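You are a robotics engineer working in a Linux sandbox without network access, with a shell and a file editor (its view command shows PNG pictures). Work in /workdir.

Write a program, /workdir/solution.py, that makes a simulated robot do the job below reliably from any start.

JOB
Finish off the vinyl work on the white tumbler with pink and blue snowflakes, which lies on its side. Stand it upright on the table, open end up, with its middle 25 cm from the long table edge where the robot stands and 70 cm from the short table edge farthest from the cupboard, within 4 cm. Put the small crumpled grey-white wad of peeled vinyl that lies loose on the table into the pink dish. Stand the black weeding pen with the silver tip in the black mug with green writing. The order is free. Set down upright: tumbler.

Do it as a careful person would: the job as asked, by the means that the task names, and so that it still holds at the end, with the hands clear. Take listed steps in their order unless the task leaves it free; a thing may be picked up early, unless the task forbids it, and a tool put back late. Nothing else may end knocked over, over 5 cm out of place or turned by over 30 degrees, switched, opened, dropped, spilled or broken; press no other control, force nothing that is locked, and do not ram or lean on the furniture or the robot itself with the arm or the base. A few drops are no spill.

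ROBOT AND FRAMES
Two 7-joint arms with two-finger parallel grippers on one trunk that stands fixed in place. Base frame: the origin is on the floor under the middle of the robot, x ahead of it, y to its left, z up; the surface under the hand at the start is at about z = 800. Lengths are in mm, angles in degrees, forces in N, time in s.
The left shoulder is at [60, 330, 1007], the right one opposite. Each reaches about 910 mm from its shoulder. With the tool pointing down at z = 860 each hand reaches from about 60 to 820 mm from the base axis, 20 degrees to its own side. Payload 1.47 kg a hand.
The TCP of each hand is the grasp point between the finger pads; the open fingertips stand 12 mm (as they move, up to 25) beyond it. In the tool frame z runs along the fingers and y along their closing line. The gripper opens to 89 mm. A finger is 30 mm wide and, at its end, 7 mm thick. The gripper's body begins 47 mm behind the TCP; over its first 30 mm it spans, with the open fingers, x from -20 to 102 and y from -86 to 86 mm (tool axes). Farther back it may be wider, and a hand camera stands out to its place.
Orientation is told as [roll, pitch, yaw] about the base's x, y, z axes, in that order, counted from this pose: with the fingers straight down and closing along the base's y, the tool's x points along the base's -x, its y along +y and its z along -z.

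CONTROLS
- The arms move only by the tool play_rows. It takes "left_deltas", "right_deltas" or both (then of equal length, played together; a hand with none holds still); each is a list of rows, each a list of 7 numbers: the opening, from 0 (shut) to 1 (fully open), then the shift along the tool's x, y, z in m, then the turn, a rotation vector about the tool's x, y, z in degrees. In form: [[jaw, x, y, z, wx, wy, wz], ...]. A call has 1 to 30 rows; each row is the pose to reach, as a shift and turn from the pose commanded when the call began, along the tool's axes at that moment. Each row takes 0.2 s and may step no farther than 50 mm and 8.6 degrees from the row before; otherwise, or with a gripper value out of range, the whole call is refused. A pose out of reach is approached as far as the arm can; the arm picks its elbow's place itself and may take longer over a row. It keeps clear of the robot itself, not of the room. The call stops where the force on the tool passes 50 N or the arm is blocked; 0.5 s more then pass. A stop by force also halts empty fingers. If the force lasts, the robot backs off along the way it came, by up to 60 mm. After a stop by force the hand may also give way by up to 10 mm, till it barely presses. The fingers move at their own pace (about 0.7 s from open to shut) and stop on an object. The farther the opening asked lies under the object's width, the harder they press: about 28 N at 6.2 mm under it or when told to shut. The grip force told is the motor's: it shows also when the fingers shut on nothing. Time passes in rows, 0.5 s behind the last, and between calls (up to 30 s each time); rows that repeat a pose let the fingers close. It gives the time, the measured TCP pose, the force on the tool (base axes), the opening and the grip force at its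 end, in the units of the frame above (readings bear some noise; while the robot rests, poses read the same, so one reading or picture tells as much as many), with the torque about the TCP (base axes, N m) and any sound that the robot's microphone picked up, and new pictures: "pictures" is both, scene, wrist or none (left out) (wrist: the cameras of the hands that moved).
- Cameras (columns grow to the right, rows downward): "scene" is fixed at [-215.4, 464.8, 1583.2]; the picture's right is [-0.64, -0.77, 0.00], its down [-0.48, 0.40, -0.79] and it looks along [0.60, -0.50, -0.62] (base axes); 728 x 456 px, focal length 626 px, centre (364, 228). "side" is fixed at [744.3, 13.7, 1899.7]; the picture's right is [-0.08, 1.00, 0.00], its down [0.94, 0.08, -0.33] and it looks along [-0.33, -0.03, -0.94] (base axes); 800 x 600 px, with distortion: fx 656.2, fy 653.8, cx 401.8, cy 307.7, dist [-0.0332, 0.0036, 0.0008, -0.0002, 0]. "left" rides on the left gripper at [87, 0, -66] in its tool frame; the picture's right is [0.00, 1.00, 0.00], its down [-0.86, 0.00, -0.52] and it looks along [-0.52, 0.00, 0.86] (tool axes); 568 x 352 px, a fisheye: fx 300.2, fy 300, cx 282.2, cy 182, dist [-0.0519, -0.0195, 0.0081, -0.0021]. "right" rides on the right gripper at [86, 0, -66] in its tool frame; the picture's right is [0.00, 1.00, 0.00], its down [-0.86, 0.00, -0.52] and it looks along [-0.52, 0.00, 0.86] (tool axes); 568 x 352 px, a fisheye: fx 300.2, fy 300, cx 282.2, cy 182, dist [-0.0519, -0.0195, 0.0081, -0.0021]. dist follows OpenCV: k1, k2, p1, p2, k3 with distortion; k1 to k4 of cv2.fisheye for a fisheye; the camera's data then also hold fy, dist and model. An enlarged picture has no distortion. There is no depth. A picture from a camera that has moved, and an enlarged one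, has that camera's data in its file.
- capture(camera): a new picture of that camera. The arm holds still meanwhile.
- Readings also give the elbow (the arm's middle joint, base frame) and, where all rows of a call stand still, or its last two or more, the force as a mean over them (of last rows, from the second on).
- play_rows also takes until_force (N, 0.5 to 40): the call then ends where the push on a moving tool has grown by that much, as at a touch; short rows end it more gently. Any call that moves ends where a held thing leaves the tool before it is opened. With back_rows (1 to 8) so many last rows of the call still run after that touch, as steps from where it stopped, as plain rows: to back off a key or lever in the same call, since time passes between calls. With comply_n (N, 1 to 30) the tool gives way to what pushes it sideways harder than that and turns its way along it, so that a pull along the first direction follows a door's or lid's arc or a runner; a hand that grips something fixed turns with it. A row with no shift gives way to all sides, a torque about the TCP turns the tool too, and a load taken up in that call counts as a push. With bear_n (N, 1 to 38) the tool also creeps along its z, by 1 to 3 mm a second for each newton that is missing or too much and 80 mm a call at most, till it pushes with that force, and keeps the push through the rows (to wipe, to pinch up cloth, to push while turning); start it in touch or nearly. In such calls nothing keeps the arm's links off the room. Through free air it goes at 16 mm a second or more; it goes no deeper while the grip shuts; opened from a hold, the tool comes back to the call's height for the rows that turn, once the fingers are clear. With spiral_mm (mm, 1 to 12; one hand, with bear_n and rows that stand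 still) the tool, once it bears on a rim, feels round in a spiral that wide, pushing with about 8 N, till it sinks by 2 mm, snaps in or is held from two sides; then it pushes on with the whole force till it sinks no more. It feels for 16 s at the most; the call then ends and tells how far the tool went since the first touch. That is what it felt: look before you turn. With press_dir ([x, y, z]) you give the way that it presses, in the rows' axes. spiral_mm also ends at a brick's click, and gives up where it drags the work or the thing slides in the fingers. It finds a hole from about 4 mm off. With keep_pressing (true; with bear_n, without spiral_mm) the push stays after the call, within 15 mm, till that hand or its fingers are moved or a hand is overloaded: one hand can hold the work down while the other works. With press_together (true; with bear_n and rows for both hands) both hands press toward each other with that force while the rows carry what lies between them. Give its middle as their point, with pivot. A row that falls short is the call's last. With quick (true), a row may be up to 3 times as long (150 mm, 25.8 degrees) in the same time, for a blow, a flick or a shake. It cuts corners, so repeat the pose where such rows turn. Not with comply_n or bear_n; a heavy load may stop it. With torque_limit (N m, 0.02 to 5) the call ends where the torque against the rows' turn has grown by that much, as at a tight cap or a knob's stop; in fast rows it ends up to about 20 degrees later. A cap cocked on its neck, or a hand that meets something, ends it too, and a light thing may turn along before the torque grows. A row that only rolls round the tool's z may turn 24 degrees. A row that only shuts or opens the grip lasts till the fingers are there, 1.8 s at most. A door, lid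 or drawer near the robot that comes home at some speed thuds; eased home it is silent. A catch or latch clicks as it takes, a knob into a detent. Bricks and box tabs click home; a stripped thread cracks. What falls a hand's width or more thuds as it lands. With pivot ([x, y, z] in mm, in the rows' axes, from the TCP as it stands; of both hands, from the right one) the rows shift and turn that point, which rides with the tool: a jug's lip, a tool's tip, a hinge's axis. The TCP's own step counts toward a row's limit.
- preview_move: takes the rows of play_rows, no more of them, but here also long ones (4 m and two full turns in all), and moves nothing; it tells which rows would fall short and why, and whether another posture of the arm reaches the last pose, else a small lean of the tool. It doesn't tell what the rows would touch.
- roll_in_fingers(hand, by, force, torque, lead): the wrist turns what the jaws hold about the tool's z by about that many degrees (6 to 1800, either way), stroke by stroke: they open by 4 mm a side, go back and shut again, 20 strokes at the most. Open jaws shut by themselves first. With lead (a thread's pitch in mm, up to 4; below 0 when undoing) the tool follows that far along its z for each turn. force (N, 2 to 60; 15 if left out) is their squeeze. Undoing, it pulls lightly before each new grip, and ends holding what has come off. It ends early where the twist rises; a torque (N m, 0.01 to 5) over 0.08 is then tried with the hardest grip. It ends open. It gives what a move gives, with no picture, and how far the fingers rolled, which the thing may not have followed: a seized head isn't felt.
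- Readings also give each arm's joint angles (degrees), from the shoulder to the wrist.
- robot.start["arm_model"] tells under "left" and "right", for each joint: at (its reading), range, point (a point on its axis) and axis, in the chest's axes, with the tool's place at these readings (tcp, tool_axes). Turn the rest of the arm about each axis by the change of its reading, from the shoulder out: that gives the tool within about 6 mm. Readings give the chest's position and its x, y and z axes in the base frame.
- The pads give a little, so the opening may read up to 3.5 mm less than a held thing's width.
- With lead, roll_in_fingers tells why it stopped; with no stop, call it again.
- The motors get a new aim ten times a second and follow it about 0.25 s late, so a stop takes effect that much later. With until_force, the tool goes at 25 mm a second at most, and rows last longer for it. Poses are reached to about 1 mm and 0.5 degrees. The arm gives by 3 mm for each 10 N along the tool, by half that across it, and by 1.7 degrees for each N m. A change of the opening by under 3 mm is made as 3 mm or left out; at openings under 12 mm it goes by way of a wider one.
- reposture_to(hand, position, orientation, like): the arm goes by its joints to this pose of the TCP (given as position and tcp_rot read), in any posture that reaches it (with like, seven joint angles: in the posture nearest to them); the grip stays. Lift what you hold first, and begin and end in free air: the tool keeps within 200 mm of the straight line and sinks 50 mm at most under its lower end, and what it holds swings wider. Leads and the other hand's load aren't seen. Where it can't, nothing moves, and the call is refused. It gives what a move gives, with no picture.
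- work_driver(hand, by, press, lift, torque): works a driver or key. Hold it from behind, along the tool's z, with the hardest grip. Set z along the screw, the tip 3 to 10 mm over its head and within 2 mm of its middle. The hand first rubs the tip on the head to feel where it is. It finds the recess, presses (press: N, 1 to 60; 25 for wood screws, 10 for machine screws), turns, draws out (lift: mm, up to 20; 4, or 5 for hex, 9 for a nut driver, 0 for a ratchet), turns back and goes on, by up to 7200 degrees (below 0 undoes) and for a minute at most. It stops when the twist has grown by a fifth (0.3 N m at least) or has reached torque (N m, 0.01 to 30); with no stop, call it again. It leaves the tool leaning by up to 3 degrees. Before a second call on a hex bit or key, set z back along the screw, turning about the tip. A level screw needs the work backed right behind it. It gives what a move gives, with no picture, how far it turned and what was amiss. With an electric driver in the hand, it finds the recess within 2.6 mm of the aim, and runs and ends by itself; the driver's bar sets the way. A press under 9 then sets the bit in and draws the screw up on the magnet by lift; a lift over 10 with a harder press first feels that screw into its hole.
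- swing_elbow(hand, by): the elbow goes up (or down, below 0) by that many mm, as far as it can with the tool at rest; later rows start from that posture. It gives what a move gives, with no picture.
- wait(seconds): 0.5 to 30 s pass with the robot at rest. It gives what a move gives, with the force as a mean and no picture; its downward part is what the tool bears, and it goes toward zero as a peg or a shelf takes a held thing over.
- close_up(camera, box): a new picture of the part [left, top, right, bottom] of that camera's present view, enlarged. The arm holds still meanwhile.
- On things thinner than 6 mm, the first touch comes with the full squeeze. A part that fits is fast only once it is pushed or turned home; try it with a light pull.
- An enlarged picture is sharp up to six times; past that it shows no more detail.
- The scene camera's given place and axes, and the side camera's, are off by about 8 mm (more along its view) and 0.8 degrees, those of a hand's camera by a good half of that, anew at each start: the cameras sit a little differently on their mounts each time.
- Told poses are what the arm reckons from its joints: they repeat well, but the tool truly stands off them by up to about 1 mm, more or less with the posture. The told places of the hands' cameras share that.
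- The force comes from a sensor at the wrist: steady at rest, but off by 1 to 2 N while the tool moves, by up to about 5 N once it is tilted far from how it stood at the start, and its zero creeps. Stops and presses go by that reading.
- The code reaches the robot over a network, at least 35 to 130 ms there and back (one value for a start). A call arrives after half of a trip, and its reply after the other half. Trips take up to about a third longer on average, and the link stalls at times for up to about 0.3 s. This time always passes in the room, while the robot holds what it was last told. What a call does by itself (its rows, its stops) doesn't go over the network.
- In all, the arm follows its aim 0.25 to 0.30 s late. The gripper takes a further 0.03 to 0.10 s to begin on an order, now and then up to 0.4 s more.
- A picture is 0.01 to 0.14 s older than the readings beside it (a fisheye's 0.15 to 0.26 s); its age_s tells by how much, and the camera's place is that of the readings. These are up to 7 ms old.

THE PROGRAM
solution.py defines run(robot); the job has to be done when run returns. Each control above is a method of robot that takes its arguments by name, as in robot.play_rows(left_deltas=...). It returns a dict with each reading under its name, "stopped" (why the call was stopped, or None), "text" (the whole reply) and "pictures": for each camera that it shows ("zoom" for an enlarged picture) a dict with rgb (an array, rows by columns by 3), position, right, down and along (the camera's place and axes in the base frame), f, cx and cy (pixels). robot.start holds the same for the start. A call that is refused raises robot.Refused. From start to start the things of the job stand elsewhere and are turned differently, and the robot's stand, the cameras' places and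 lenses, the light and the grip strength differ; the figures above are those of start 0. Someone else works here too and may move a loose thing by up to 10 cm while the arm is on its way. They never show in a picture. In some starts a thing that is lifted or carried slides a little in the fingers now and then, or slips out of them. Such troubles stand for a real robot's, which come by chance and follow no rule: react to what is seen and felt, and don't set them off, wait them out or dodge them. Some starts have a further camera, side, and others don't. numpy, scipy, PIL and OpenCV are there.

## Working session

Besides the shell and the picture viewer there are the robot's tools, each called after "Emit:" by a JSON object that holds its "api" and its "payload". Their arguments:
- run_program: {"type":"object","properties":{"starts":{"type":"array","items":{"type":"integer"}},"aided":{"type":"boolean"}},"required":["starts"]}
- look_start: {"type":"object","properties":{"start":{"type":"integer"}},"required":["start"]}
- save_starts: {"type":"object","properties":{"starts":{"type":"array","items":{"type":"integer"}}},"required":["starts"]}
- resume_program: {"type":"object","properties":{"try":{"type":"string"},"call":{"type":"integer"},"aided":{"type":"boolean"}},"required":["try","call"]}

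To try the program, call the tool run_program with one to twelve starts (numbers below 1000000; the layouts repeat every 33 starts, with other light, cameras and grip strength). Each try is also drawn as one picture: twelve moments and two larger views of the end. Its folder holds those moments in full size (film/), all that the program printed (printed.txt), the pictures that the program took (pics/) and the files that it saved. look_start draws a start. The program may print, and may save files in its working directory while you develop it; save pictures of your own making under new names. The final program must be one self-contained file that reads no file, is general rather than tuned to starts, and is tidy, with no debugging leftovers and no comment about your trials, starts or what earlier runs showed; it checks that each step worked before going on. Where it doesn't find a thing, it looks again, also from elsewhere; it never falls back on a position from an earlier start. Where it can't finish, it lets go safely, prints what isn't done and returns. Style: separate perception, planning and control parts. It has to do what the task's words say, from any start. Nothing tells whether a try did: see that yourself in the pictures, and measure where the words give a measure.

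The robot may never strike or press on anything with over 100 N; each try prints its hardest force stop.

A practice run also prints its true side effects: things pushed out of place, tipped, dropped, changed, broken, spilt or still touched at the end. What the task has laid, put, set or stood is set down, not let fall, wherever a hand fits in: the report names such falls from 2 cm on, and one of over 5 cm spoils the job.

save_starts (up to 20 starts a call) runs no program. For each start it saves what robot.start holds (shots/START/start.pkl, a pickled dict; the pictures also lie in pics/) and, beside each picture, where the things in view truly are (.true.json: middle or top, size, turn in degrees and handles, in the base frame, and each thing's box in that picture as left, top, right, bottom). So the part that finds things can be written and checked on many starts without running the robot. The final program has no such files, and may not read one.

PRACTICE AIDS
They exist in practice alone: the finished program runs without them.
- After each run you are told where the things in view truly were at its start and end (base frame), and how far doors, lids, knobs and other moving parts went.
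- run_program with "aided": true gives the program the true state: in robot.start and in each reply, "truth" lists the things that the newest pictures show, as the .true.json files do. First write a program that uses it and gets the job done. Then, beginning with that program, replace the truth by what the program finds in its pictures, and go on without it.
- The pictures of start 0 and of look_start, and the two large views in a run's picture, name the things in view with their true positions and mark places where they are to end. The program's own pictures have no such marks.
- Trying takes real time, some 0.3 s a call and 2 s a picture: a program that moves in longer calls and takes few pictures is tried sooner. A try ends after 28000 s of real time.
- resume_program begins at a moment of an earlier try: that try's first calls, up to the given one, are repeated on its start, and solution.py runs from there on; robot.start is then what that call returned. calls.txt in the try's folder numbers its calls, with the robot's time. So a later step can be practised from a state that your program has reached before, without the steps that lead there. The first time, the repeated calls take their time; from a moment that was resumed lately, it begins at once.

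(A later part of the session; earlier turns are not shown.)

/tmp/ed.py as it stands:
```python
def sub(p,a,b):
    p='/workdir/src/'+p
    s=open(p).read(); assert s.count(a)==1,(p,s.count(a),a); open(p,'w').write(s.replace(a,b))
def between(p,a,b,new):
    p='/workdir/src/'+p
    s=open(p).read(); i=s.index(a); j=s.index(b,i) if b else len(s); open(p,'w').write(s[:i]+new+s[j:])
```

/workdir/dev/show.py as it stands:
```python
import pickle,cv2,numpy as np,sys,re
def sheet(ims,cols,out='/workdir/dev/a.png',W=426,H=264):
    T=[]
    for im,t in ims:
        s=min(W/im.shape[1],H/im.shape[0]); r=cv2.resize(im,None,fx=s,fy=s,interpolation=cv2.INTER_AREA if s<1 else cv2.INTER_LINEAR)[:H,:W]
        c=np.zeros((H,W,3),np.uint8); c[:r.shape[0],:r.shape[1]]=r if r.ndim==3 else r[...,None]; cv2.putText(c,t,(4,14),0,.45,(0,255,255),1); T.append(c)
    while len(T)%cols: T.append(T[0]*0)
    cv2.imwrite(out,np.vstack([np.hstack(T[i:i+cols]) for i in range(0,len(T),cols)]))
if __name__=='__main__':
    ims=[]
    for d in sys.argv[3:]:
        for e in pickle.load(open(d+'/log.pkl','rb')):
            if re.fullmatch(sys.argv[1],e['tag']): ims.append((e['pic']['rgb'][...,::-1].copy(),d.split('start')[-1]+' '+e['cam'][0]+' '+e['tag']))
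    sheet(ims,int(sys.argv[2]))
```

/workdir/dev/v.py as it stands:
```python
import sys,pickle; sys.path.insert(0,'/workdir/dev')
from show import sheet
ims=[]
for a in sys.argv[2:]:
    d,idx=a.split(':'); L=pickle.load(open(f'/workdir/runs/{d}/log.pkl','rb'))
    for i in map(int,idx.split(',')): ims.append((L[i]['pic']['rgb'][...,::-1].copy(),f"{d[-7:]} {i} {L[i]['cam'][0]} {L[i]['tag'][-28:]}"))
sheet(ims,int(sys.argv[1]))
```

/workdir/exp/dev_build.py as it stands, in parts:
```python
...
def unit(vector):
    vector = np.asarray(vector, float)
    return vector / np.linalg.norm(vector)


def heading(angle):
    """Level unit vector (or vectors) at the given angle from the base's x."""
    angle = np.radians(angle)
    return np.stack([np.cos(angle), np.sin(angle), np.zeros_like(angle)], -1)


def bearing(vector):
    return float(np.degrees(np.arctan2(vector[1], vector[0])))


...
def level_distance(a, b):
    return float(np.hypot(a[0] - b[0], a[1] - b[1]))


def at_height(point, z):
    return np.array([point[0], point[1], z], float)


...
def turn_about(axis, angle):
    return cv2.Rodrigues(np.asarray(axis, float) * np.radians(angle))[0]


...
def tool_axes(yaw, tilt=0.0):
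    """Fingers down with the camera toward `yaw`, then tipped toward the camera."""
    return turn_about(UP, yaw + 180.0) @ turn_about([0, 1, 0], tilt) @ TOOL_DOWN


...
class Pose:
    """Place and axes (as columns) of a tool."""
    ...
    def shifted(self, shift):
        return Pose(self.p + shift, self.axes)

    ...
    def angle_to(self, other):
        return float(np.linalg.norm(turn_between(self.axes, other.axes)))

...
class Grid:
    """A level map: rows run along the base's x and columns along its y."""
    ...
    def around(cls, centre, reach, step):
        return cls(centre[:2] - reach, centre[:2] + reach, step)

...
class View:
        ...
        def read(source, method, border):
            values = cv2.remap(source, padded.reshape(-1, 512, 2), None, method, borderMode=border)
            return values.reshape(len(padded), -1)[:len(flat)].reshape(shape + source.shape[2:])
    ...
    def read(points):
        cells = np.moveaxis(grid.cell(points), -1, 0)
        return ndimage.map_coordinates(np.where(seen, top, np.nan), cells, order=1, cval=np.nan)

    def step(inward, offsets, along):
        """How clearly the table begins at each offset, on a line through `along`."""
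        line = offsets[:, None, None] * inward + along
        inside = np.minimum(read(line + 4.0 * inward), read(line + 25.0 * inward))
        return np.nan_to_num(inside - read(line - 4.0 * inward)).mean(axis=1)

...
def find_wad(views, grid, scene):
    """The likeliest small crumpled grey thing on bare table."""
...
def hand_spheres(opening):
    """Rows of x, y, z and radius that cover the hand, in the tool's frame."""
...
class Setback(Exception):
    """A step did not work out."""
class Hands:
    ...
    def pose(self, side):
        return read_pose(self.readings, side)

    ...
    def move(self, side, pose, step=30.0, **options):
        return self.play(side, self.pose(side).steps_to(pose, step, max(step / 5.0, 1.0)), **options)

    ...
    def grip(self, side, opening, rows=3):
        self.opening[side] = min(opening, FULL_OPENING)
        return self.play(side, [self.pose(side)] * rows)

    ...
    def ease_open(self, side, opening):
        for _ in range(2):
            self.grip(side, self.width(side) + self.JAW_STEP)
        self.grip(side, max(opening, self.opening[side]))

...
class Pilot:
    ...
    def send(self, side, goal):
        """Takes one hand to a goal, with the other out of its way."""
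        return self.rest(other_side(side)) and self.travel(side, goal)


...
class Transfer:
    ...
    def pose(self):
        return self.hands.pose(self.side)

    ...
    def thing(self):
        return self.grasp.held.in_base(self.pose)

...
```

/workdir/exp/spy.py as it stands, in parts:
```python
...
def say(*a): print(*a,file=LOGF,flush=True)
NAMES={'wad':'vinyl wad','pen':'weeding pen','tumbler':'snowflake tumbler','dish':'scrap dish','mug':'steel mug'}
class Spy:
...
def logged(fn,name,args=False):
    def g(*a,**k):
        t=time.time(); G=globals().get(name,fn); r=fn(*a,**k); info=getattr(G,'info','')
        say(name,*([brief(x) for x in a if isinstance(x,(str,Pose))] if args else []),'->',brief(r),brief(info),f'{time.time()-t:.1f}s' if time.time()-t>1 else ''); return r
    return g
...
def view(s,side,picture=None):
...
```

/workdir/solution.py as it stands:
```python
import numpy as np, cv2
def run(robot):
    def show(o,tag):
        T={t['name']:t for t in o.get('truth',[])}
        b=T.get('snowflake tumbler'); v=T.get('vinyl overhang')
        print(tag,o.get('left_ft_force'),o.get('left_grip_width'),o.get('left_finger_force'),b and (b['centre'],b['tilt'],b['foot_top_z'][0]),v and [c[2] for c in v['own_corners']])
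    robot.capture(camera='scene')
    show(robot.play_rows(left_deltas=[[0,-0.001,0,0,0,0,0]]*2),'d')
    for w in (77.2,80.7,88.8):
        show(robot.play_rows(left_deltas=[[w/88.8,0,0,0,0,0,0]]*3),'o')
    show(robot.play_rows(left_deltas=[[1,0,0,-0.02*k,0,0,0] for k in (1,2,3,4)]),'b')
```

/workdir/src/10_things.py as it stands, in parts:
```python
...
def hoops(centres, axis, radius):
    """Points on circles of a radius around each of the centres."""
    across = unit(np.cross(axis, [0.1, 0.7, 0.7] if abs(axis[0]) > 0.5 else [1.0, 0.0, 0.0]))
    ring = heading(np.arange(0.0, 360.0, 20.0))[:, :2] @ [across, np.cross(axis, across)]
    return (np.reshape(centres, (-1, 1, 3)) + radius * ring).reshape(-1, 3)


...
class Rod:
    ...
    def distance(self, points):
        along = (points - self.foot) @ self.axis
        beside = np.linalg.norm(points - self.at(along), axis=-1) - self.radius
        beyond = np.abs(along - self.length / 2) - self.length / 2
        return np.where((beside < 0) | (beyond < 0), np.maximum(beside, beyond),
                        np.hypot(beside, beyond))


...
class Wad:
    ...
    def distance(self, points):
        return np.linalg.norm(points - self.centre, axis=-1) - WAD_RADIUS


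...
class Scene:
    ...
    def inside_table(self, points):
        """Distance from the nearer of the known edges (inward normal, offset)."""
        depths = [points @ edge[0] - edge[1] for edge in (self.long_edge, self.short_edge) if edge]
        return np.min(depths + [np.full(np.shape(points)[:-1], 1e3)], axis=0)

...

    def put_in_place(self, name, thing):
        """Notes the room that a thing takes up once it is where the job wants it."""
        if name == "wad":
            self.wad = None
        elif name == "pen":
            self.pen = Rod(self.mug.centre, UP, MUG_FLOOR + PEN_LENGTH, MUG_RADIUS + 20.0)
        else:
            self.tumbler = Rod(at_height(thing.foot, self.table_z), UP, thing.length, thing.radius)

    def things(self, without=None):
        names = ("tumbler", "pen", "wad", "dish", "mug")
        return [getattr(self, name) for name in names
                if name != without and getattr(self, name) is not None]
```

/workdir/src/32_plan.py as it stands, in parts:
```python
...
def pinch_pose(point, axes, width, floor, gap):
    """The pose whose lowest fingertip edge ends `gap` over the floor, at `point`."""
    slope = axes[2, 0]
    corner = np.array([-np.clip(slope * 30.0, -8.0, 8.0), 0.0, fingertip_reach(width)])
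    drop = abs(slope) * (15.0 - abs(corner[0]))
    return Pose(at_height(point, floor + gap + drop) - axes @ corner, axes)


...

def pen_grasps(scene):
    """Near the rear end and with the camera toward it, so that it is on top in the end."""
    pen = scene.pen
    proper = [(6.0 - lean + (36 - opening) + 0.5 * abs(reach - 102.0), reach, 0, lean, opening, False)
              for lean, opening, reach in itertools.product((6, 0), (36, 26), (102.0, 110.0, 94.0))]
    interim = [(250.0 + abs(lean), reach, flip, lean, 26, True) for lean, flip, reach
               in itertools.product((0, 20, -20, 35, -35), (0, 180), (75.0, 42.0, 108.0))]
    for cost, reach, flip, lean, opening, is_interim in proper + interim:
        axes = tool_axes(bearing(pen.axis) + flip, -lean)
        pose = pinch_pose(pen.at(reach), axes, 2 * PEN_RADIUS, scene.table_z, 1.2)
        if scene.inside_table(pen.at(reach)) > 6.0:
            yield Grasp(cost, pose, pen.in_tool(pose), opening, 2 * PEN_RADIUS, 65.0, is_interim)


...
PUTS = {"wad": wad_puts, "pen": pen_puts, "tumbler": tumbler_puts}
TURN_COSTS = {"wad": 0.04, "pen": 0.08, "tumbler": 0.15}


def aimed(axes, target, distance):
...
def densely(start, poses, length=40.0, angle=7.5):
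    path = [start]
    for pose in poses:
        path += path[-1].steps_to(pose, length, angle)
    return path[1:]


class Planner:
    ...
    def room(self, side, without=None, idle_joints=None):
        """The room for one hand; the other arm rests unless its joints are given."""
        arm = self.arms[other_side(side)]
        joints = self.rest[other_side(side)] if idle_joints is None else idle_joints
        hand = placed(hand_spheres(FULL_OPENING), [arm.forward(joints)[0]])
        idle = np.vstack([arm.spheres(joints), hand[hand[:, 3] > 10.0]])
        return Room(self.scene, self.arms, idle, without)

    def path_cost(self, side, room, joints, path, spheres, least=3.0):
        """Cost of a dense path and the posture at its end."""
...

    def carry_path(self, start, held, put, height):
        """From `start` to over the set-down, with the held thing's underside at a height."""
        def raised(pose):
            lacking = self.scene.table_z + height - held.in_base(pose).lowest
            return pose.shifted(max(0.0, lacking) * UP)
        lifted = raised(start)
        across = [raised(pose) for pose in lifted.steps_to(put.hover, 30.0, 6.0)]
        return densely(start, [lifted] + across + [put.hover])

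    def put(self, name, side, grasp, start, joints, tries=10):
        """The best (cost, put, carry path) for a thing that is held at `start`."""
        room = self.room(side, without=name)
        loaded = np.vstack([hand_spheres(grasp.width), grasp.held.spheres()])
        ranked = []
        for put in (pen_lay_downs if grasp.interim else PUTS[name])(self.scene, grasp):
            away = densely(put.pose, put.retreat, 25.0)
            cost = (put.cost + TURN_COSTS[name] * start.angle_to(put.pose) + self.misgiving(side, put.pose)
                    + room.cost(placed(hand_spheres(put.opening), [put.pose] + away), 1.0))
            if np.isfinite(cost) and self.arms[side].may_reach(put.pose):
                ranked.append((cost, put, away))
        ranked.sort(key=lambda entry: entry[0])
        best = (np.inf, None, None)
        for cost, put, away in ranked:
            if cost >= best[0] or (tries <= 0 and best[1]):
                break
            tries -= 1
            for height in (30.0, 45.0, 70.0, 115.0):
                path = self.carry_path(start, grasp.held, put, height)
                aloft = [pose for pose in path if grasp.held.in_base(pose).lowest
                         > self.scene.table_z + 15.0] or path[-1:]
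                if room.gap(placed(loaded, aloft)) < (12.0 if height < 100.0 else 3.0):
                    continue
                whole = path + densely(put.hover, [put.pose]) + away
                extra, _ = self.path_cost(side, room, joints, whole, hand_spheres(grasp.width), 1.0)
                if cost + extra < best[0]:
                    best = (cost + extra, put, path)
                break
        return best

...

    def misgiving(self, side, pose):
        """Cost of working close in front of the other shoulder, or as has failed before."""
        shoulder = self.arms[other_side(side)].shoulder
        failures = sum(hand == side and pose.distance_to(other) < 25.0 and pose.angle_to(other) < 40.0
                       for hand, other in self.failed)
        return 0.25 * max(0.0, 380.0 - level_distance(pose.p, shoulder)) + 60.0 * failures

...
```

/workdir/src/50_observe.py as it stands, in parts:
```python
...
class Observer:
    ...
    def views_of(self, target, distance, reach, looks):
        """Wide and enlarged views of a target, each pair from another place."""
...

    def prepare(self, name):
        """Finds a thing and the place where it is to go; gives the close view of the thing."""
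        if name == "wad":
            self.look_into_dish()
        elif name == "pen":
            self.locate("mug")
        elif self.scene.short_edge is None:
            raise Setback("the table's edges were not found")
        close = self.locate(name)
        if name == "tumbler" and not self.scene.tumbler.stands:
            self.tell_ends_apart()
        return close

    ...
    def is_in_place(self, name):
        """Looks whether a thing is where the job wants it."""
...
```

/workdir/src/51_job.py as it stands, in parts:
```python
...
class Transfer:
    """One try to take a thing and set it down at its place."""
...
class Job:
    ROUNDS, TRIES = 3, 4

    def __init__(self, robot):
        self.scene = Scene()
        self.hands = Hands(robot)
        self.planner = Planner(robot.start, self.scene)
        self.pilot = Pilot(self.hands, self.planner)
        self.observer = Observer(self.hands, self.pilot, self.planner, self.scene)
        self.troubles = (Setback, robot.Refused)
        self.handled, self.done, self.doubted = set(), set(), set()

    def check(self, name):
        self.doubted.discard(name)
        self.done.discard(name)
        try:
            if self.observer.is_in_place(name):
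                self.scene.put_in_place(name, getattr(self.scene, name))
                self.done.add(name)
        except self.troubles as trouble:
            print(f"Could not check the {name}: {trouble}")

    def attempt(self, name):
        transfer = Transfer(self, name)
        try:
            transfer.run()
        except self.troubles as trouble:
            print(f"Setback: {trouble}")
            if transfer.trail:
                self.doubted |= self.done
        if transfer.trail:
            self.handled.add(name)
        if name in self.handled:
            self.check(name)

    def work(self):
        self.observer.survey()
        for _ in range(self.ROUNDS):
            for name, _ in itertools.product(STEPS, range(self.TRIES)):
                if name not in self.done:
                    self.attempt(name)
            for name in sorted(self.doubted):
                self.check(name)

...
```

```bash
cd /workdir && cp -r src exp/src_before_nudge && python3 - <<'E'
exec(open('dev/ed.py').read())
sub('10_things.py','''    def put_in_place(self, name, thing):''','''    def wad_is_under_rim(self):
        return (self.wad is not None and self.dish is not None
                and level_distance(self.wad.centre, self.dish.centre) < DISH_RADIUS + 12.0)

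    def put_in_place(self, name, thing):''')
sub('32_plan.py','''def pen_grasps(scene):''','''def dish_nudges(scene):
    """(cost, poses) by which shut fingers slide the dish off a wad that lies under its rim."""
    centre, wad = scene.dish.centre, scene.wad.centre
    others = [thing for thing in scene.things(without="dish") if thing is not scene.wad]
    stroke = min(DISH_RADIUS + 19.0 - level_distance(centre, wad), 22.0)
    for turn, quarter in itertools.product((0, 20, -20, 40, -40), (90, -90)):
        way = heading(bearing(centre - wad) + turn)
        rim = hoops(centre + stroke * way + DISH_HEIGHT * UP, UP, DISH_RADIUS)
        gap = min([scene.inside_table(rim).min()] + [each.distance(rim).min() for each in others])
        if gap > 3.0:
            touch = pinch_pose(centre - (DISH_RADIUS + 9.0) * way, tool_axes(bearing(way) + quarter),
                               0.0, scene.table_z, DISH_HEIGHT - 9.0)
            start = touch.shifted(-9.0 * way)
            yield (0.5 * abs(turn) + 2.0 * max(0.0, 20.0 - gap),
                   (start.shifted(70.0 * UP), start, touch.shifted(stroke * way)))


def pen_grasps(scene):''')
sub('32_plan.py','''    def misgiving(self, side, pose):''','''    def nudge(self):
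        """The best (side, poses) to slide the dish off the wad."""
        best = (np.inf, None, None)
        for side, (cost, poses) in itertools.product(SIDES, dish_nudges(self.scene)):
            posture = self.arms[side].posture(poses[0])
            if posture is not None:
                extra, _ = self.path_cost(side, self.room(side, without="dish"), posture,
                                          densely(poses[0], poses[1:], 20.0), hand_spheres(0.0))
                best = min(best, (cost + extra + self.misgiving(side, poses[1]), side, poses),
                           key=lambda entry: entry[0])
        return best[1:]

    def misgiving(self, side, pose):''')
sub('32_plan.py','''    def carry_path(self, start, held, put, height):''','''    def carry_path(self, start, held, put, height, step):''')
sub('32_plan.py','''        return densely(start, [lifted] + across + [put.hover])''','''        return densely(start, [lifted] + across + [put.hover], step)''')
sub('32_plan.py','''self.carry_path(start, grasp.held, put, height)''','''self.carry_path(start, grasp.held, put, height, CARRY_STEPS[name])''')
sub('32_plan.py','''TURN_COSTS = {"wad": 0.04, "pen": 0.08, "tumbler": 0.15}
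''','''TURN_COSTS = {"wad": 0.04, "pen": 0.08, "tumbler": 0.15}
CARRY_STEPS = {"wad": 16.0, "pen": 40.0, "tumbler": 40.0}
''')
sub('50_observe.py','''    def prepare(self, name):''','''    def sees_wad_under_rim(self):
        """Looks aslant under the dish's rim, from one side after the other."""
        scene = self.scene
        nearest = bearing(scene.wad.centre - scene.dish.centre) if scene.wad else 180.0
        for outward in nearest + np.array([0.0, 90.0, -90.0, 180.0]):
            def looks(_, outward=outward):
                return [(cost + 0.5 * abs(swing), outward + flip + swing, tilt)
                        for cost, flip, tilt in ((0, 0, -10), (5, 180, 72), (20, 0, 0))
                        for swing in (0, -20, 20, -35, 35)]
            spot = scene.dish.centre + DISH_RADIUS * heading(outward)
            for _, close in itertools.islice(self.views_of(spot, 280.0, 60.0, looks), 1):
                found = find_wad([close], Grid.around(spot, 60.0, 0.5), scene)
                if found:
                    scene.wad = found
                    return scene.wad_is_under_rim()
        return False

    def prepare(self, name):''')
sub('51_job.py','''        self.handled, self.done, self.doubted = set(), set(), set()
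''','''        self.handled, self.done, self.doubted = set(), set(), set()
        self.nudges = 0
''')
sub('51_job.py','''    ROUNDS, TRIES = 3, 4
''','''    ROUNDS, TRIES, NUDGES = 3, 4, 2
''')
between('51_job.py','''    def attempt(self, name):''','''    def work(self):''','''    def free_wad(self):
        """Slides the dish a little way off a wad that has rolled under its rim."""
        hands = self.hands
        if self.nudges == self.NUDGES or not self.observer.sees_wad_under_rim():
            return
        side, poses = self.planner.nudge()
        if poses is None:
            raise Setback("the dish can't be slid off the wad")
        hover, start, end = poses
        if not self.pilot.send(side, hover):
            raise Setback("the hand did not get to the dish")
        hands.grip(side, 0.0)
        if not hands.move(side, start, 8.0, until_force=3.0):
            self.nudges += 1
            hands.move(side, end, 2.0, until_force=6.0)
            hands.move(side, start, 10.0)
        hands.move(side, hover, 15.0)
        hands.grip(side, FULL_OPENING)

    def succeeds(self, step, *arguments):
        try:
            step(*arguments)
        except self.troubles as trouble:
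            print(f"Setback: {trouble}")
            return False
        return True

    def attempt(self, name):
        transfer = Transfer(self, name)
        smooth = self.succeeds(transfer.run)
        if transfer.trail:
            self.handled.add(name)
            if not smooth:
                self.doubted |= self.done
        if name in self.handled:
            self.succeeds(self.check, name)
        if (name == "wad" and name not in self.done and self.scene.dish and not transfer.trail
                and (transfer.grasp is None or self.scene.wad_is_under_rim())):
            self.succeeds(self.free_wad)

''')
between('51_job.py','''    def check(self, name):''','''    def free_wad(self):''','''    def check(self, name):
        self.doubted.discard(name)
        self.done.discard(name)
        if self.observer.is_in_place(name):
            self.scene.put_in_place(name, getattr(self.scene, name))
            self.done.add(name)

''')
sub('51_job.py','''            for name in sorted(self.doubted):
                self.check(name)''','''            for name in sorted(self.doubted):
                self.succeeds(self.check, name)''')
E
cat dev/ed.py; sed -n '/^class Job/,$p' src/51_job.py
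```

```text
def sub(p,a,b):
    p='/workdir/src/'+p
    s=open(p).read(); assert s.count(a)==1,(p,s.count(a),a); open(p,'w').write(s.replace(a,b))
def between(p,a,b,new):
    p='/workdir/src/'+p
    s=open(p).read(); i=s.index(a); j=s.index(b,i) if b else len(s); open(p,'w').write(s[:i]+new+s[j:])
class Job:
    ROUNDS, TRIES, NUDGES = 3, 4, 2

    def __init__(self, robot):
        self.scene = Scene()
        self.hands = Hands(robot)
        self.planner = Planner(robot.start, self.scene)
        self.pilot = Pilot(self.hands, self.planner)
        self.observer = Observer(self.hands, self.pilot, self.planner, self.scene)
        self.troubles = (Setback, robot.Refused)
        self.handled, self.done, self.doubted = set(), set(), set()
        self.nudges = 0

    def check(self, name):
        self.doubted.discard(name)
        self.done.discard(name)
        if self.observer.is_in_place(name):
            self.scene.put_in_place(name, getattr(self.scene, name))
            self.done.add(name)

    def free_wad(self):
        """Slides the dish a little way off a wad that has rolled under its rim."""
        hands = self.hands
        if self.nudges == self.NUDGES or not self.observer.sees_wad_under_rim():
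            return
        side, poses = self.planner.nudge()
        if poses is None:
            raise Setback("the dish can't be slid off the wad")
        hover, start, end = poses
        if not self.pilot.send(side, hover):
            raise Setback("the hand did not get to the dish")
        hands.grip(side, 0.0)
        if not hands.move(side, start, 8.0, until_force=3.0):
            self.nudges += 1
            hands.move(side, end, 2.0, until_force=6.0)
            hands.move(side, start, 10.0)
        hands.move(side, hover, 15.0)
        hands.grip(side, FULL_OPENING)

    def succeeds(self, step, *arguments):
        try:
            step(*arguments)
        except self.troubles as trouble:
            print(f"Setback: {trouble}")
            return False
        return True

    def attempt(self, name):
        transfer = Transfer(self, name)
        smooth = self.succeeds(transfer.run)
        if transfer.trail:
            self.handled.add(name)
            if not smooth:
                self.doubted |= self.done
        if name in self.handled:
            self.succeeds(self.check, name)
        if (name == "wad" and name not in self.done and self.scene.dish and not transfer.trail
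                and (transfer.grasp is None or self.scene.wad_is_under_rim())):
            self.succeeds(self.free_wad)

    def work(self):
        self.observer.survey()
        for _ in range(self.ROUNDS):
            for name, _ in itertools.product(STEPS, range(self.TRIES)):
                if name not in self.done:
                    self.attempt(name)
            for name in sorted(self.doubted):
                self.succeeds(self.check, name)

    def finish(self):
        for side in SIDES:
            self.pilot.rest(side)
        for name in STEPS:
            print(f"{'Done' if name in self.done else 'NOT done'}: {STEPS[name]}")


def run(robot):
    job = Job(robot)
    try:
        job.work()
    finally:
        job.finish()
```

```bash
cd /workdir && cat > exp/rim.py <<'E'

# test: leave the wad under the dish's rim once, then do only the wad
_put_wad=Transfer.put_wad; ONCE=[True]
def put_wad(s):
    if not ONCE[0]: return _put_wad(s)
    ONCE[0]=False; h,side=s.hands,s.side
    T=lambda n:[np.array(t['centre']) for t in h.robot.truth if t['name']==n]
    dish=at_height(T('scrap dish')[0],800.); way=unit((dish-s.pose.p)*[1,1,0])
    h.move(side,s.pose.shifted((dish-85*way-s.thing.centre)*[1,1,0]),15.)
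    h.move(side,s.pose.shifted(-29*UP),5.); h.ease_open(side,30.); h.move(side,s.pose.shifted(90*UP))
    s.view(); wad=max(T('vinyl wad'),key=lambda c:level_distance(c,dish)); way=unit((dish-wad)*[1,1,0])
    h.grip(side,0.)
    opts=[turn_about(np.cross(way,UP),28.)@tool_axes(bearing(way)+q) for q in (90,-90)]
    for ax in sorted(opts,key=lambda a:s.pose.angle_to(Pose(s.pose.p,a))):
        P=Pose(at_height(wad-25*way,805.5)-24.4*ax[:,2],ax)
        if s.pilot.send(side,P.shifted(70*UP)): break
    h.move(side,P,8.,until_force=4.); h.move(side,P.shifted(way*(level_distance(wad,dish)+25-62)),2.,until_force=4.)
    h.move(side,P.shifted(10*UP),10.); h.move(side,P.shifted(70*UP),10.); h.grip(side,88.); s.view()
    print('wad r',[round(level_distance(c,T('scrap dish')[0])) for c in T('vinyl wad')]); h.opening[side]=0.;h.grip(side,0.)
    raise Setback('test')
Transfer.put_wad=put_wad
for n in('pen','tumbler'): del STEPS[n]
for c,n in((Observer,'sees_wad_under_rim'),(Planner,'nudge')): setattr(c,n,logged(getattr(c,n),n,True))
E
cat src/*.py exp/spy.py exp/rim.py > solution.py; python3 -c "import ast;ast.parse(open('solution.py').read())"
```

```text
(no output)
```

Emit:
{"api": "run_program", "payload": {"starts": [42,45,50], "aided": true}}

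```text
start 42: the program ran to its end; ended at 1561 s after 1403 calls; force stops 0; side effects: none; picture: runs/028_start42/film.png
truly, at the start (base frame, mm): snowflake tumbler middle [688.0, 113.0, 837.0], turned -112.0 degrees; craft table top [680.0, 100.0, 800.0], turned -90.0 degrees; vinyl wad middle [485.0, 121.0, 806.0], turned -121.0 degrees; scrap dish middle [591.0, -178.0, 815.0], turned -168.0 degrees; weeding pen middle [298.0, -41.0, 807.0], turned -90.0 degrees; steel mug middle [420.0, -358.0, 844.0], turned -70.0 degrees; epoxy cup middle [535.0, 600.0, 831.0], turned -90.0 degrees; weeding pen button middle [365.0, -40.0, 806.0], slid to -0.0 (shut 0.0, open 5.0); resin ball middle [552.0, 429.0, 823.0], turned -90.0 degrees; epoxy brush middle [515.0, 790.0, 804.0], turned -87.0 degrees; eye bolt middle [600.0, 434.0, 808.0], turned 100.0 degrees; vinyl wad middle [577.0, -181.0, 811.0], turned -168.0 degrees; heat gun switch middle [689.0, 685.0, 857.0], turned to -12.0 degrees (shut -12.0, open 12.0)
truly, at the end (base frame, mm): snowflake tumbler middle [688.0, 113.0, 837.0], turned -112.0 degrees; craft table top [680.0, 100.0, 800.0], turned -90.0 degrees; vinyl wad middle [576.0, -129.0, 806.0], turned -120.0 degrees; scrap dish middle [591.0, -178.0, 815.0], turned -168.0 degrees; weeding pen middle [298.0, -41.0, 807.0], turned -90.0 degrees; steel mug middle [420.0, -358.0, 844.0], turned -70.0 degrees; epoxy cup middle [535.0, 600.0, 831.0], turned -90.0 degrees; resin ball middle [552.0, 429.0, 823.0], turned -90.0 degrees; vinyl squeegee middle [540.0, -451.0, 805.0], turned -82.0 degrees; epoxy brush middle [515.0, 790.0, 804.0], turned -87.0 degrees; paint brush middle [595.0, -530.0, 804.0], turned -2.0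 degrees; microfibre cloth middle [593.0, -658.0, 803.0], its own corners [[516.0, -583.0, 803.0], [520.0, -730.0, 805.0], [667.0, -730.0, 804.0], [663.0, -583.0, 803.0]], 100% lying open; eye bolt middle [600.0, 434.0, 808.0], turned 100.0 degrees
truly, parts that move: weeding pen button slides from 0 (shut) to 5 (open) mm: -0 at the start, -0 to -0 on the way, -0 at the end; heat gun switch turns from -12 (shut) to 12 (open) degrees: -12 at the start, -12 to -12 on the way, -12 at the end; kitchen scale tare button slides from 0 (shut) to 2 (open) mm: -0 at the start, -0 to -0 on the way, -0 at the end; epoxy hardener pump slides from 0 (shut) to 16 (open) mm: -0 at the start, -0 to -0 on the way, -0 at the end
wad r [51, 14]
Setback: test
Setback: no hand can take the wad where it is
Setback: no hand can take the wad where it is
Setback: no hand can take the wad where it is
Setback: no hand can take the wad where it is
Setback: no hand can take the wad where it is
Setback: no hand can take the wad where it is
Setback: no hand can take the wad where it is
Setback: no hand can take the wad where it is
Setback: no hand can take the wad where it is
Setback: no hand can take the wad where it is
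Setback: no hand can take the wad where it is
NOT done: put the wad of vinyl into the pink dish

start 45: the program ran to its end; ended at 1800 s after 1688 calls; force stops 0; side effects: none; picture: runs/028_start45/film.png
truly, at the start (base frame, mm): snowflake tumbler middle [638.0, 113.0, 837.0], turned -112.0 degrees; craft table top [630.0, 100.0, 800.0], turned -90.0 degrees; vinyl wad middle [399.0, 61.0, 806.0], turned 115.0 degrees; scrap dish middle [508.0, -186.0, 815.0], turned 9.0 degrees; weeding pen middle [248.0, -41.0, 807.0], turned -90.0 degrees; steel mug middle [323.0, -192.0, 844.0], turned 1.0 degrees; weeding pen button middle [315.0, -40.0, 806.0], slid to -0.0 (shut 0.0, open 5.0); vinyl overhang middle [542.0, 151.0, 836.0], its own corners [[537.0, 152.0, 800.0], [538.0, 152.0, 800.0], [546.0, 149.0, 800.0], [546.0, 149.0, 800.0]], 39% lying open; vinyl wad middle [523.0, -184.0, 811.0], turned 9.0 degrees; tumbler cradle middle [545.0, -320.0, 821.0], turned -90.0 degrees; short vinyl strip middle [619.0, 148.0, 814.0], its own corners [[572.0, 179.0, 834.0], [666.0, 114.0, 802.0], [663.0, 110.0, 800.0], [569.0, 179.0, 829.0]], 100% lying open; resin ball middle [502.0, 429.0, 823.0], turned -90.0 degrees; blank tumbler middle [695.0, -325.0, 902.0], turned -90.0 degrees
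truly, at the end (base frame, mm): snowflake tumbler middle [638.0, 113.0, 837.0], turned -112.0 degrees; craft table top [630.0, 100.0, 800.0], turned -90.0 degrees; vinyl wad middle [484.0, -137.0, 806.0], turned 116.0 degrees; scrap dish middle [508.0, -186.0, 815.0], turned 9.0 degrees; weeding pen middle [248.0, -41.0, 807.0], turned -90.0 degrees; steel mug middle [323.0, -192.0, 844.0], turned 1.0 degrees; epoxy cup middle [485.0, 600.0, 831.0], turned -90.0 degrees; resin ball middle [502.0, 429.0, 823.0], turned -90.0 degrees; paint brush middle [545.0, -530.0, 804.0], turned -2.0 degrees; microfibre cloth middle [543.0, -658.0, 803.0], its own corners [[466.0, -583.0, 803.0], [470.0, -730.0, 805.0], [617.0, -730.0, 804.0], [613.0, -583.0, 803.0]], 100% lying open; vinyl squeegee middle [490.0, -451.0, 805.0], turned -82.0 degrees; epoxy brush middle [465.0, 790.0, 804.0], turned -87.0 degrees; eye bolt middle [550.0, 434.0, 808.0], turned 100.0 degrees; heat gun middle [613.0, 685.0, 827.0], turned -90.0 degrees
truly, parts that move: weeding pen button slides from 0 (shut) to 5 (open) mm: -0 at the start, -0 to -0 on the way, -0 at the end; UV lamp key slides from 0 (shut) to 2 (open) mm: -0 at the start, -0 to -0 on the way, -0 at the end; heat gun switch turns from -12 (shut) to 12 (open) degrees: -12 at the start, -12 to -12 on the way, -12 at the end; kitchen scale tare button slides from 0 (shut) to 2 (open) mm: -0 at the start, -0 to -0 on the way, -0 at the end; UV lamp tray slides from 0 (shut) to 85 (open) mm: 0 at the start, 0 to 0 on the way, 0 at the end
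wad r [55, 15]
Setback: test
Setback: the wad was not found
Setback: the wad was not found
Setback: no hand can take the wad where it is
Setback: no hand can take the wad where it is
Setback: no hand can take the wad where it is
Setback: no hand can take the wad where it is
Setback: no hand can take the wad where it is
Setback: the wad was not found
Setback: the wad was not found
Setback: no hand can take the wad where it is
Setback: the wad was not found
NOT done: put the wad of vinyl into the pink dish

start 50: the program ran to its end; ended at 2189 s after 2230 calls; force stops 0; side effects: none; picture: runs/028_start50/film.png
truly, at the start (base frame, mm): snowflake tumbler middle [638.0, 163.0, 837.0], turned -112.0 degrees; craft table top [630.0, 150.0, 800.0], turned -90.0 degrees; vinyl wad middle [277.0, 204.0, 806.0], turned -47.0 degrees; scrap dish middle [416.0, 33.0, 815.0], turned 46.0 degrees; weeding pen middle [248.0, 9.0, 807.0], turned -90.0 degrees; steel mug middle [469.0, -137.0, 844.0], turned 86.0 degrees; vinyl overhang middle [542.0, 201.0, 836.0], its own corners [[538.0, 202.0, 800.0], [538.0, 202.0, 800.0], [546.0, 199.0, 800.0], [546.0, 199.0, 800.0]], 39% lying open; weeding pen button middle [315.0, 10.0, 806.0], slid to -0.0 (shut 0.0, open 5.0); resin ball middle [502.0, 479.0, 823.0], turned -90.0 degrees; vinyl wad middle [426.0, 44.0, 811.0], turned 46.0 degrees; eye bolt middle [550.0, 484.0, 808.0], turned 100.0 degrees; long vinyl strip middle [603.0, 149.0, 812.0], its own corners [[644.0, 120.0, 826.0], [550.0, 185.0, 802.0], [554.0, 189.0, 801.0], [645.0, 121.0, 821.0]], 100% lying open; tumbler cradle middle [545.0, -270.0, 821.0], turned -90.0 degrees; resin ball middle [620.0, 473.0, 826.0], turned -90.0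 degrees
truly, at the end (base frame, mm): snowflake tumbler middle [638.0, 163.0, 837.0], turned -112.0 degrees; craft table top [630.0, 150.0, 800.0], turned -90.0 degrees; vinyl wad middle [384.0, 71.0, 806.0], turned -50.0 degrees; scrap dish middle [416.0, 33.0, 815.0], turned 46.0 degrees; weeding pen middle [248.0, 9.0, 807.0], turned -90.0 degrees; steel mug middle [469.0, -137.0, 844.0], turned 86.0 degrees; epoxy cup middle [485.0, 650.0, 831.0], turned -90.0 degrees; resin ball middle [502.0, 479.0, 823.0], turned -90.0 degrees; microfibre cloth middle [543.0, -608.0, 803.0], its own corners [[466.0, -533.0, 803.0], [470.0, -680.0, 805.0], [617.0, -680.0, 804.0], [613.0, -533.0, 803.0]], 100% lying open; eye bolt middle [550.0, 484.0, 808.0], turned 100.0 degrees; paint brush middle [545.0, -480.0, 804.0], turned -2.0 degrees; vinyl squeegee middle [490.0, -401.0, 805.0], turned -82.0 degrees; epoxy brush middle [465.0, 840.0, 804.0], turned -87.0 degrees; heat gun switch middle [639.0, 735.0, 857.0], turned to -12.0 degrees (shut -12.0, open 12.0); resin ball middle [620.0, 473.0, 826.0], turned -90.0 degrees; heat gun middle [613.0, 735.0, 827.0], turned -90.0 degrees
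truly, parts that move: weeding pen button slides from 0 (shut) to 5 (open) mm: -0 at the start, -0 to -0 on the way, -0 at the end; UV lamp key slides from 0 (shut) to 2 (open) mm: -0 at the start, -0 to -0 on the way, -0 at the end; heat gun switch turns from -12 (shut) to 12 (open) degrees: -12 at the start, -12 to -12 on the way, -12 at the end; kitchen scale tare button slides from 0 (shut) to 2 (open) mm: -0 at the start, -0 to -0 on the way, -0 at the end; UV lamp tray slides from 0 (shut) to 85 (open) mm: 0 at the start, 0 to 0 on the way, 0 at the end
wad r [50, 15]
Setback: test
Setback: the fingers did not get down beside the wad
Setback: the fingers did not get down beside the wad
Setback: the fingers did not get down beside the wad
Setback: the fingers did not get down beside the wad
Setback: the fingers did not get down beside the wad
Setback: the wad was not found
Setback: no hand can take the wad where it is
Setback: the fingers did not get down beside the wad
Setback: the wad was not found
Setback: the wad was not found
Setback: the wad is no longer where it was
NOT done: put the wad of vinyl into the pink dish
```

```bash
cd /workdir && for s in 42 50; do d=runs/028_start$s; awk '/SETBACK.*test/{f=1} f' $d/trace.txt | grep -v "^  #\|^     IN\|find_dish\|dish_contents\|dish/examine\|sweep" | sed 's/bler\[.*//' | head -24 | cut -c1-130; echo; done
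```

```text
SETBACK Setback('test')
is_in_place wad -> False  10.3s
===== wad
VIEW 25 left succeeds/prepare/wad/examine 
VIEW 26 left succeeds/prepare/wad/examine/zoom
find_wad -> None (0.016 0.003) 
find_wad -> None (0.014 0.012) 
VIEW 27 left succeeds/prepare/wad/examine 
VIEW 28 left succeeds/prepare/wad/examine/zoom
find_wad -> None (0.005 0.004) 
find_wad -> [ 570.6 -125.8  804.8] (0.047 0.021) 
VIEW 29 left succeeds/prepare/wad/examine 
VIEW 30 left succeeds/prepare/wad/examine/zoom
find_wad -> None (0.015 0.003) 
find_wad -> None (0.015 0.013) 
VIEW 31 left succeeds/prepare/wad/examine 
VIEW 32 left succeeds/prepare/wad/examine/zoom
find_wad -> None (0.036 0) 
find_wad -> None (0.018 0.015) 
find_wad -> [ 642.  -178.   804.8] (0.029 0.021) 1.2s
VIEW 45 right succeeds/prepare/wad/examine 
VIEW 46 right succeeds/prepare/wad/examine/zoom
find_wad -> None (0.008 0.005) 
find_wad -> None (0.022 0.015) 

SETBACK Setback('test')
is_in_place wad -> False  6.7s
===== wad
VIEW 25 right succeeds/prepare/wad/examine 
VIEW 26 right succeeds/prepare/wad/examine/zoom
find_wad -> None (0.034 0.007) 
find_wad -> None (0.019 0.009) 
VIEW 27 right succeeds/prepare/wad/examine 
VIEW 28 right succeeds/prepare/wad/examine/zoom
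find_wad -> None (0.006 0.004) 
find_wad -> [190.2  28.4 806.7] (0.027 0.026) 
VIEW 29 right succeeds/prepare/wad/examine 
VIEW 30 right succeeds/prepare/wad/examine/zoom
find_wad -> None (0.016 0.012) 
find_wad -> [369.7  42.9 806.7] (0.031 0.007) 
VIEW 31 right succeeds/prepare/wad/examine 
VIEW 32 right succeeds/prepare/wad/examine/zoom
find_wad -> None (0.011 0.004) 
find_wad -> [190.7  27.4 806.7] (0.028 0.027) 
VIEW 33 right succeeds/prepare/wad/examine 
VIEW 34 right succeeds/prepare/wad/examine/zoom
find_wad -> None (0.005 0.003) 
find_wad -> [370.2  40.4 806.7] (0.038 0.007) 
find_wad -> [ 672.  -662.   806.7] (0.039 0.035) 1.2s
```

```bash
cd /workdir && for s in 42 45 50; do d=runs/028_start$s; grep -A1 "under_rim/zoom" $d/trace.txt | grep -v "^--" | head -8 | sed 's/succeeds.*//' | paste -s | cut -c1-330; grep "^sees_wad\|^nudge" $d/trace.txt | head -3 | paste -s; done; a=""; for s in 42 45 50; do a="$a 028_start$s:$(grep 'under_rim/zoom' runs/028_start$s/trace.txt | head -4 | cut -d' ' -f2 | paste -sd,)"; done; echo $a; python3 dev/v.py 4 $a
```

```text
VIEW 74 right 	find_wad -> None (0.002 0.001) 	VIEW 76 right 	find_wad -> None (0.003 0.001) 	VIEW 78 right 	find_wad -> None (0.012 0.008) 	VIEW 80 right 	find_wad -> None (0.023 0.004) 
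sees_wad_under_rim -> False  28.2s	sees_wad_under_rim -> False  22.5s	sees_wad_under_rim -> False  29.2s
VIEW 84 left 	find_wad -> None (0.003 0.003) 	VIEW 86 right 	find_wad -> None (0.001) 	VIEW 88 right 	find_wad -> None (0.02 0) 	VIEW 90 right 	find_wad -> None (0.003) 
sees_wad_under_rim -> False  40.0s	sees_wad_under_rim -> False  27.7s	sees_wad_under_rim -> False  25.6s
VIEW 421 left 	find_wad -> None (0.02 0) 	VIEW 423 left 	find_wad -> None (0.008 0.006) 	VIEW 425 left 	find_wad -> None (0.008 0.004) 	VIEW 427 left 	find_wad -> None () 
sees_wad_under_rim -> False  24.0s	sees_wad_under_rim -> False  22.6s	sees_wad_under_rim -> False  17.6s
028_start42:74,76,78,80 028_start45:84,86,88,90 028_start50:421,423,425,427
```

View /workdir/dev/a.png

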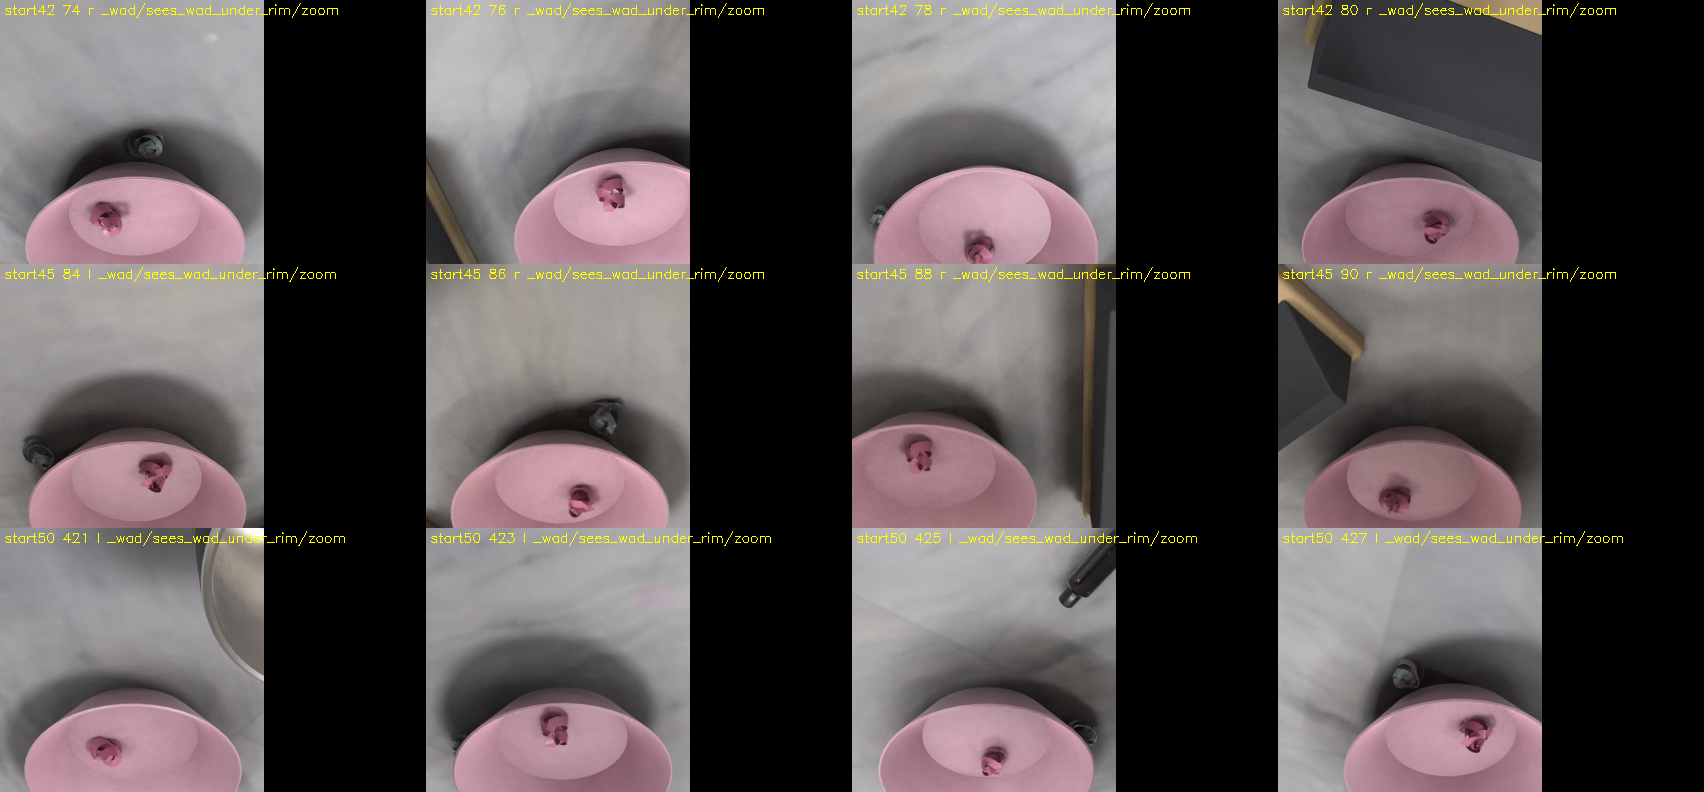

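```bash
cd /workdir && cat > dev/fw.py <<'E'
import re,sys
args=[]
for s in (42,45,50):
    L=open(f'runs/028_start{s}/trace.txt').read().split('\n'); seen=set(); idx=[]
    for i,l in enumerate(L):
        if l.startswith('pick wad') and i>150:
            p=[float(x) for x in re.search(r'\[([^\]]*)\]',L[i-1])[1].split()]; k=(round(p[0]/30),round(p[1]/30))
            if k not in seen: seen.add(k); print(s,L[i-1],L[i-2][:9],l[:40],file=sys.stderr); idx.append(L[i-2].split()[1])
    if idx: args.append(f"028_start{s}:"+','.join(idx[:4]))
print(*args)
E
python3 dev/v.py 4 $(python3 dev/fw.py); cat dev/o.py | head -40
```

```text
exec(open('/workdir/dev/d.py').read())
def runs(pat): return sorted(glob.glob('/workdir/runs/'+pat),key=lambda d:(d.split('/')[-1][:3],int(sn(d))))
def calof(d):
    m,z,e=pickle.load(open(d+'/cal.pkl','rb')); return {s:Camera(s,*c) for s,c in m.items()},Scene(z,*e)
def vs(d,pat,m):
    V=[]
    for i,e in enumerate(pickle.load(open(d+'/log.pkl','rb'))):
        if re.fullmatch(pat,e['tag']):
            v=View(e['pic'],m[e['cam']],read_pose(e['st'],e['cam']),e['st'][e['cam']+'_grip_width']); v.i=i; v.tag=e['tag']; v.truth=e['st'].get('truth',[]); v.raw=e['pic']['rgb']; V.append(v)
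    return V42 find_wad -> [ 570.1 -127.3  804.8] (0.067 0.001)  VIEW 70 r pick wad -> (None None)  
45 find_wad -> [ 483.8 -138.9  806.4] (0.077 0.002)  VIEW 184  pick wad -> (None None)  
50 find_wad -> [ 665.2 -650.5  806.7] (0.115 0.072)  VIEW 48 r pick wad -> (right Grasp P[ 665.2 -650.5
50 find_wad -> [ 518.3 -150.7  806.7] (0.045 0.003)  VIEW 433  pick wad -> (None None)  
```

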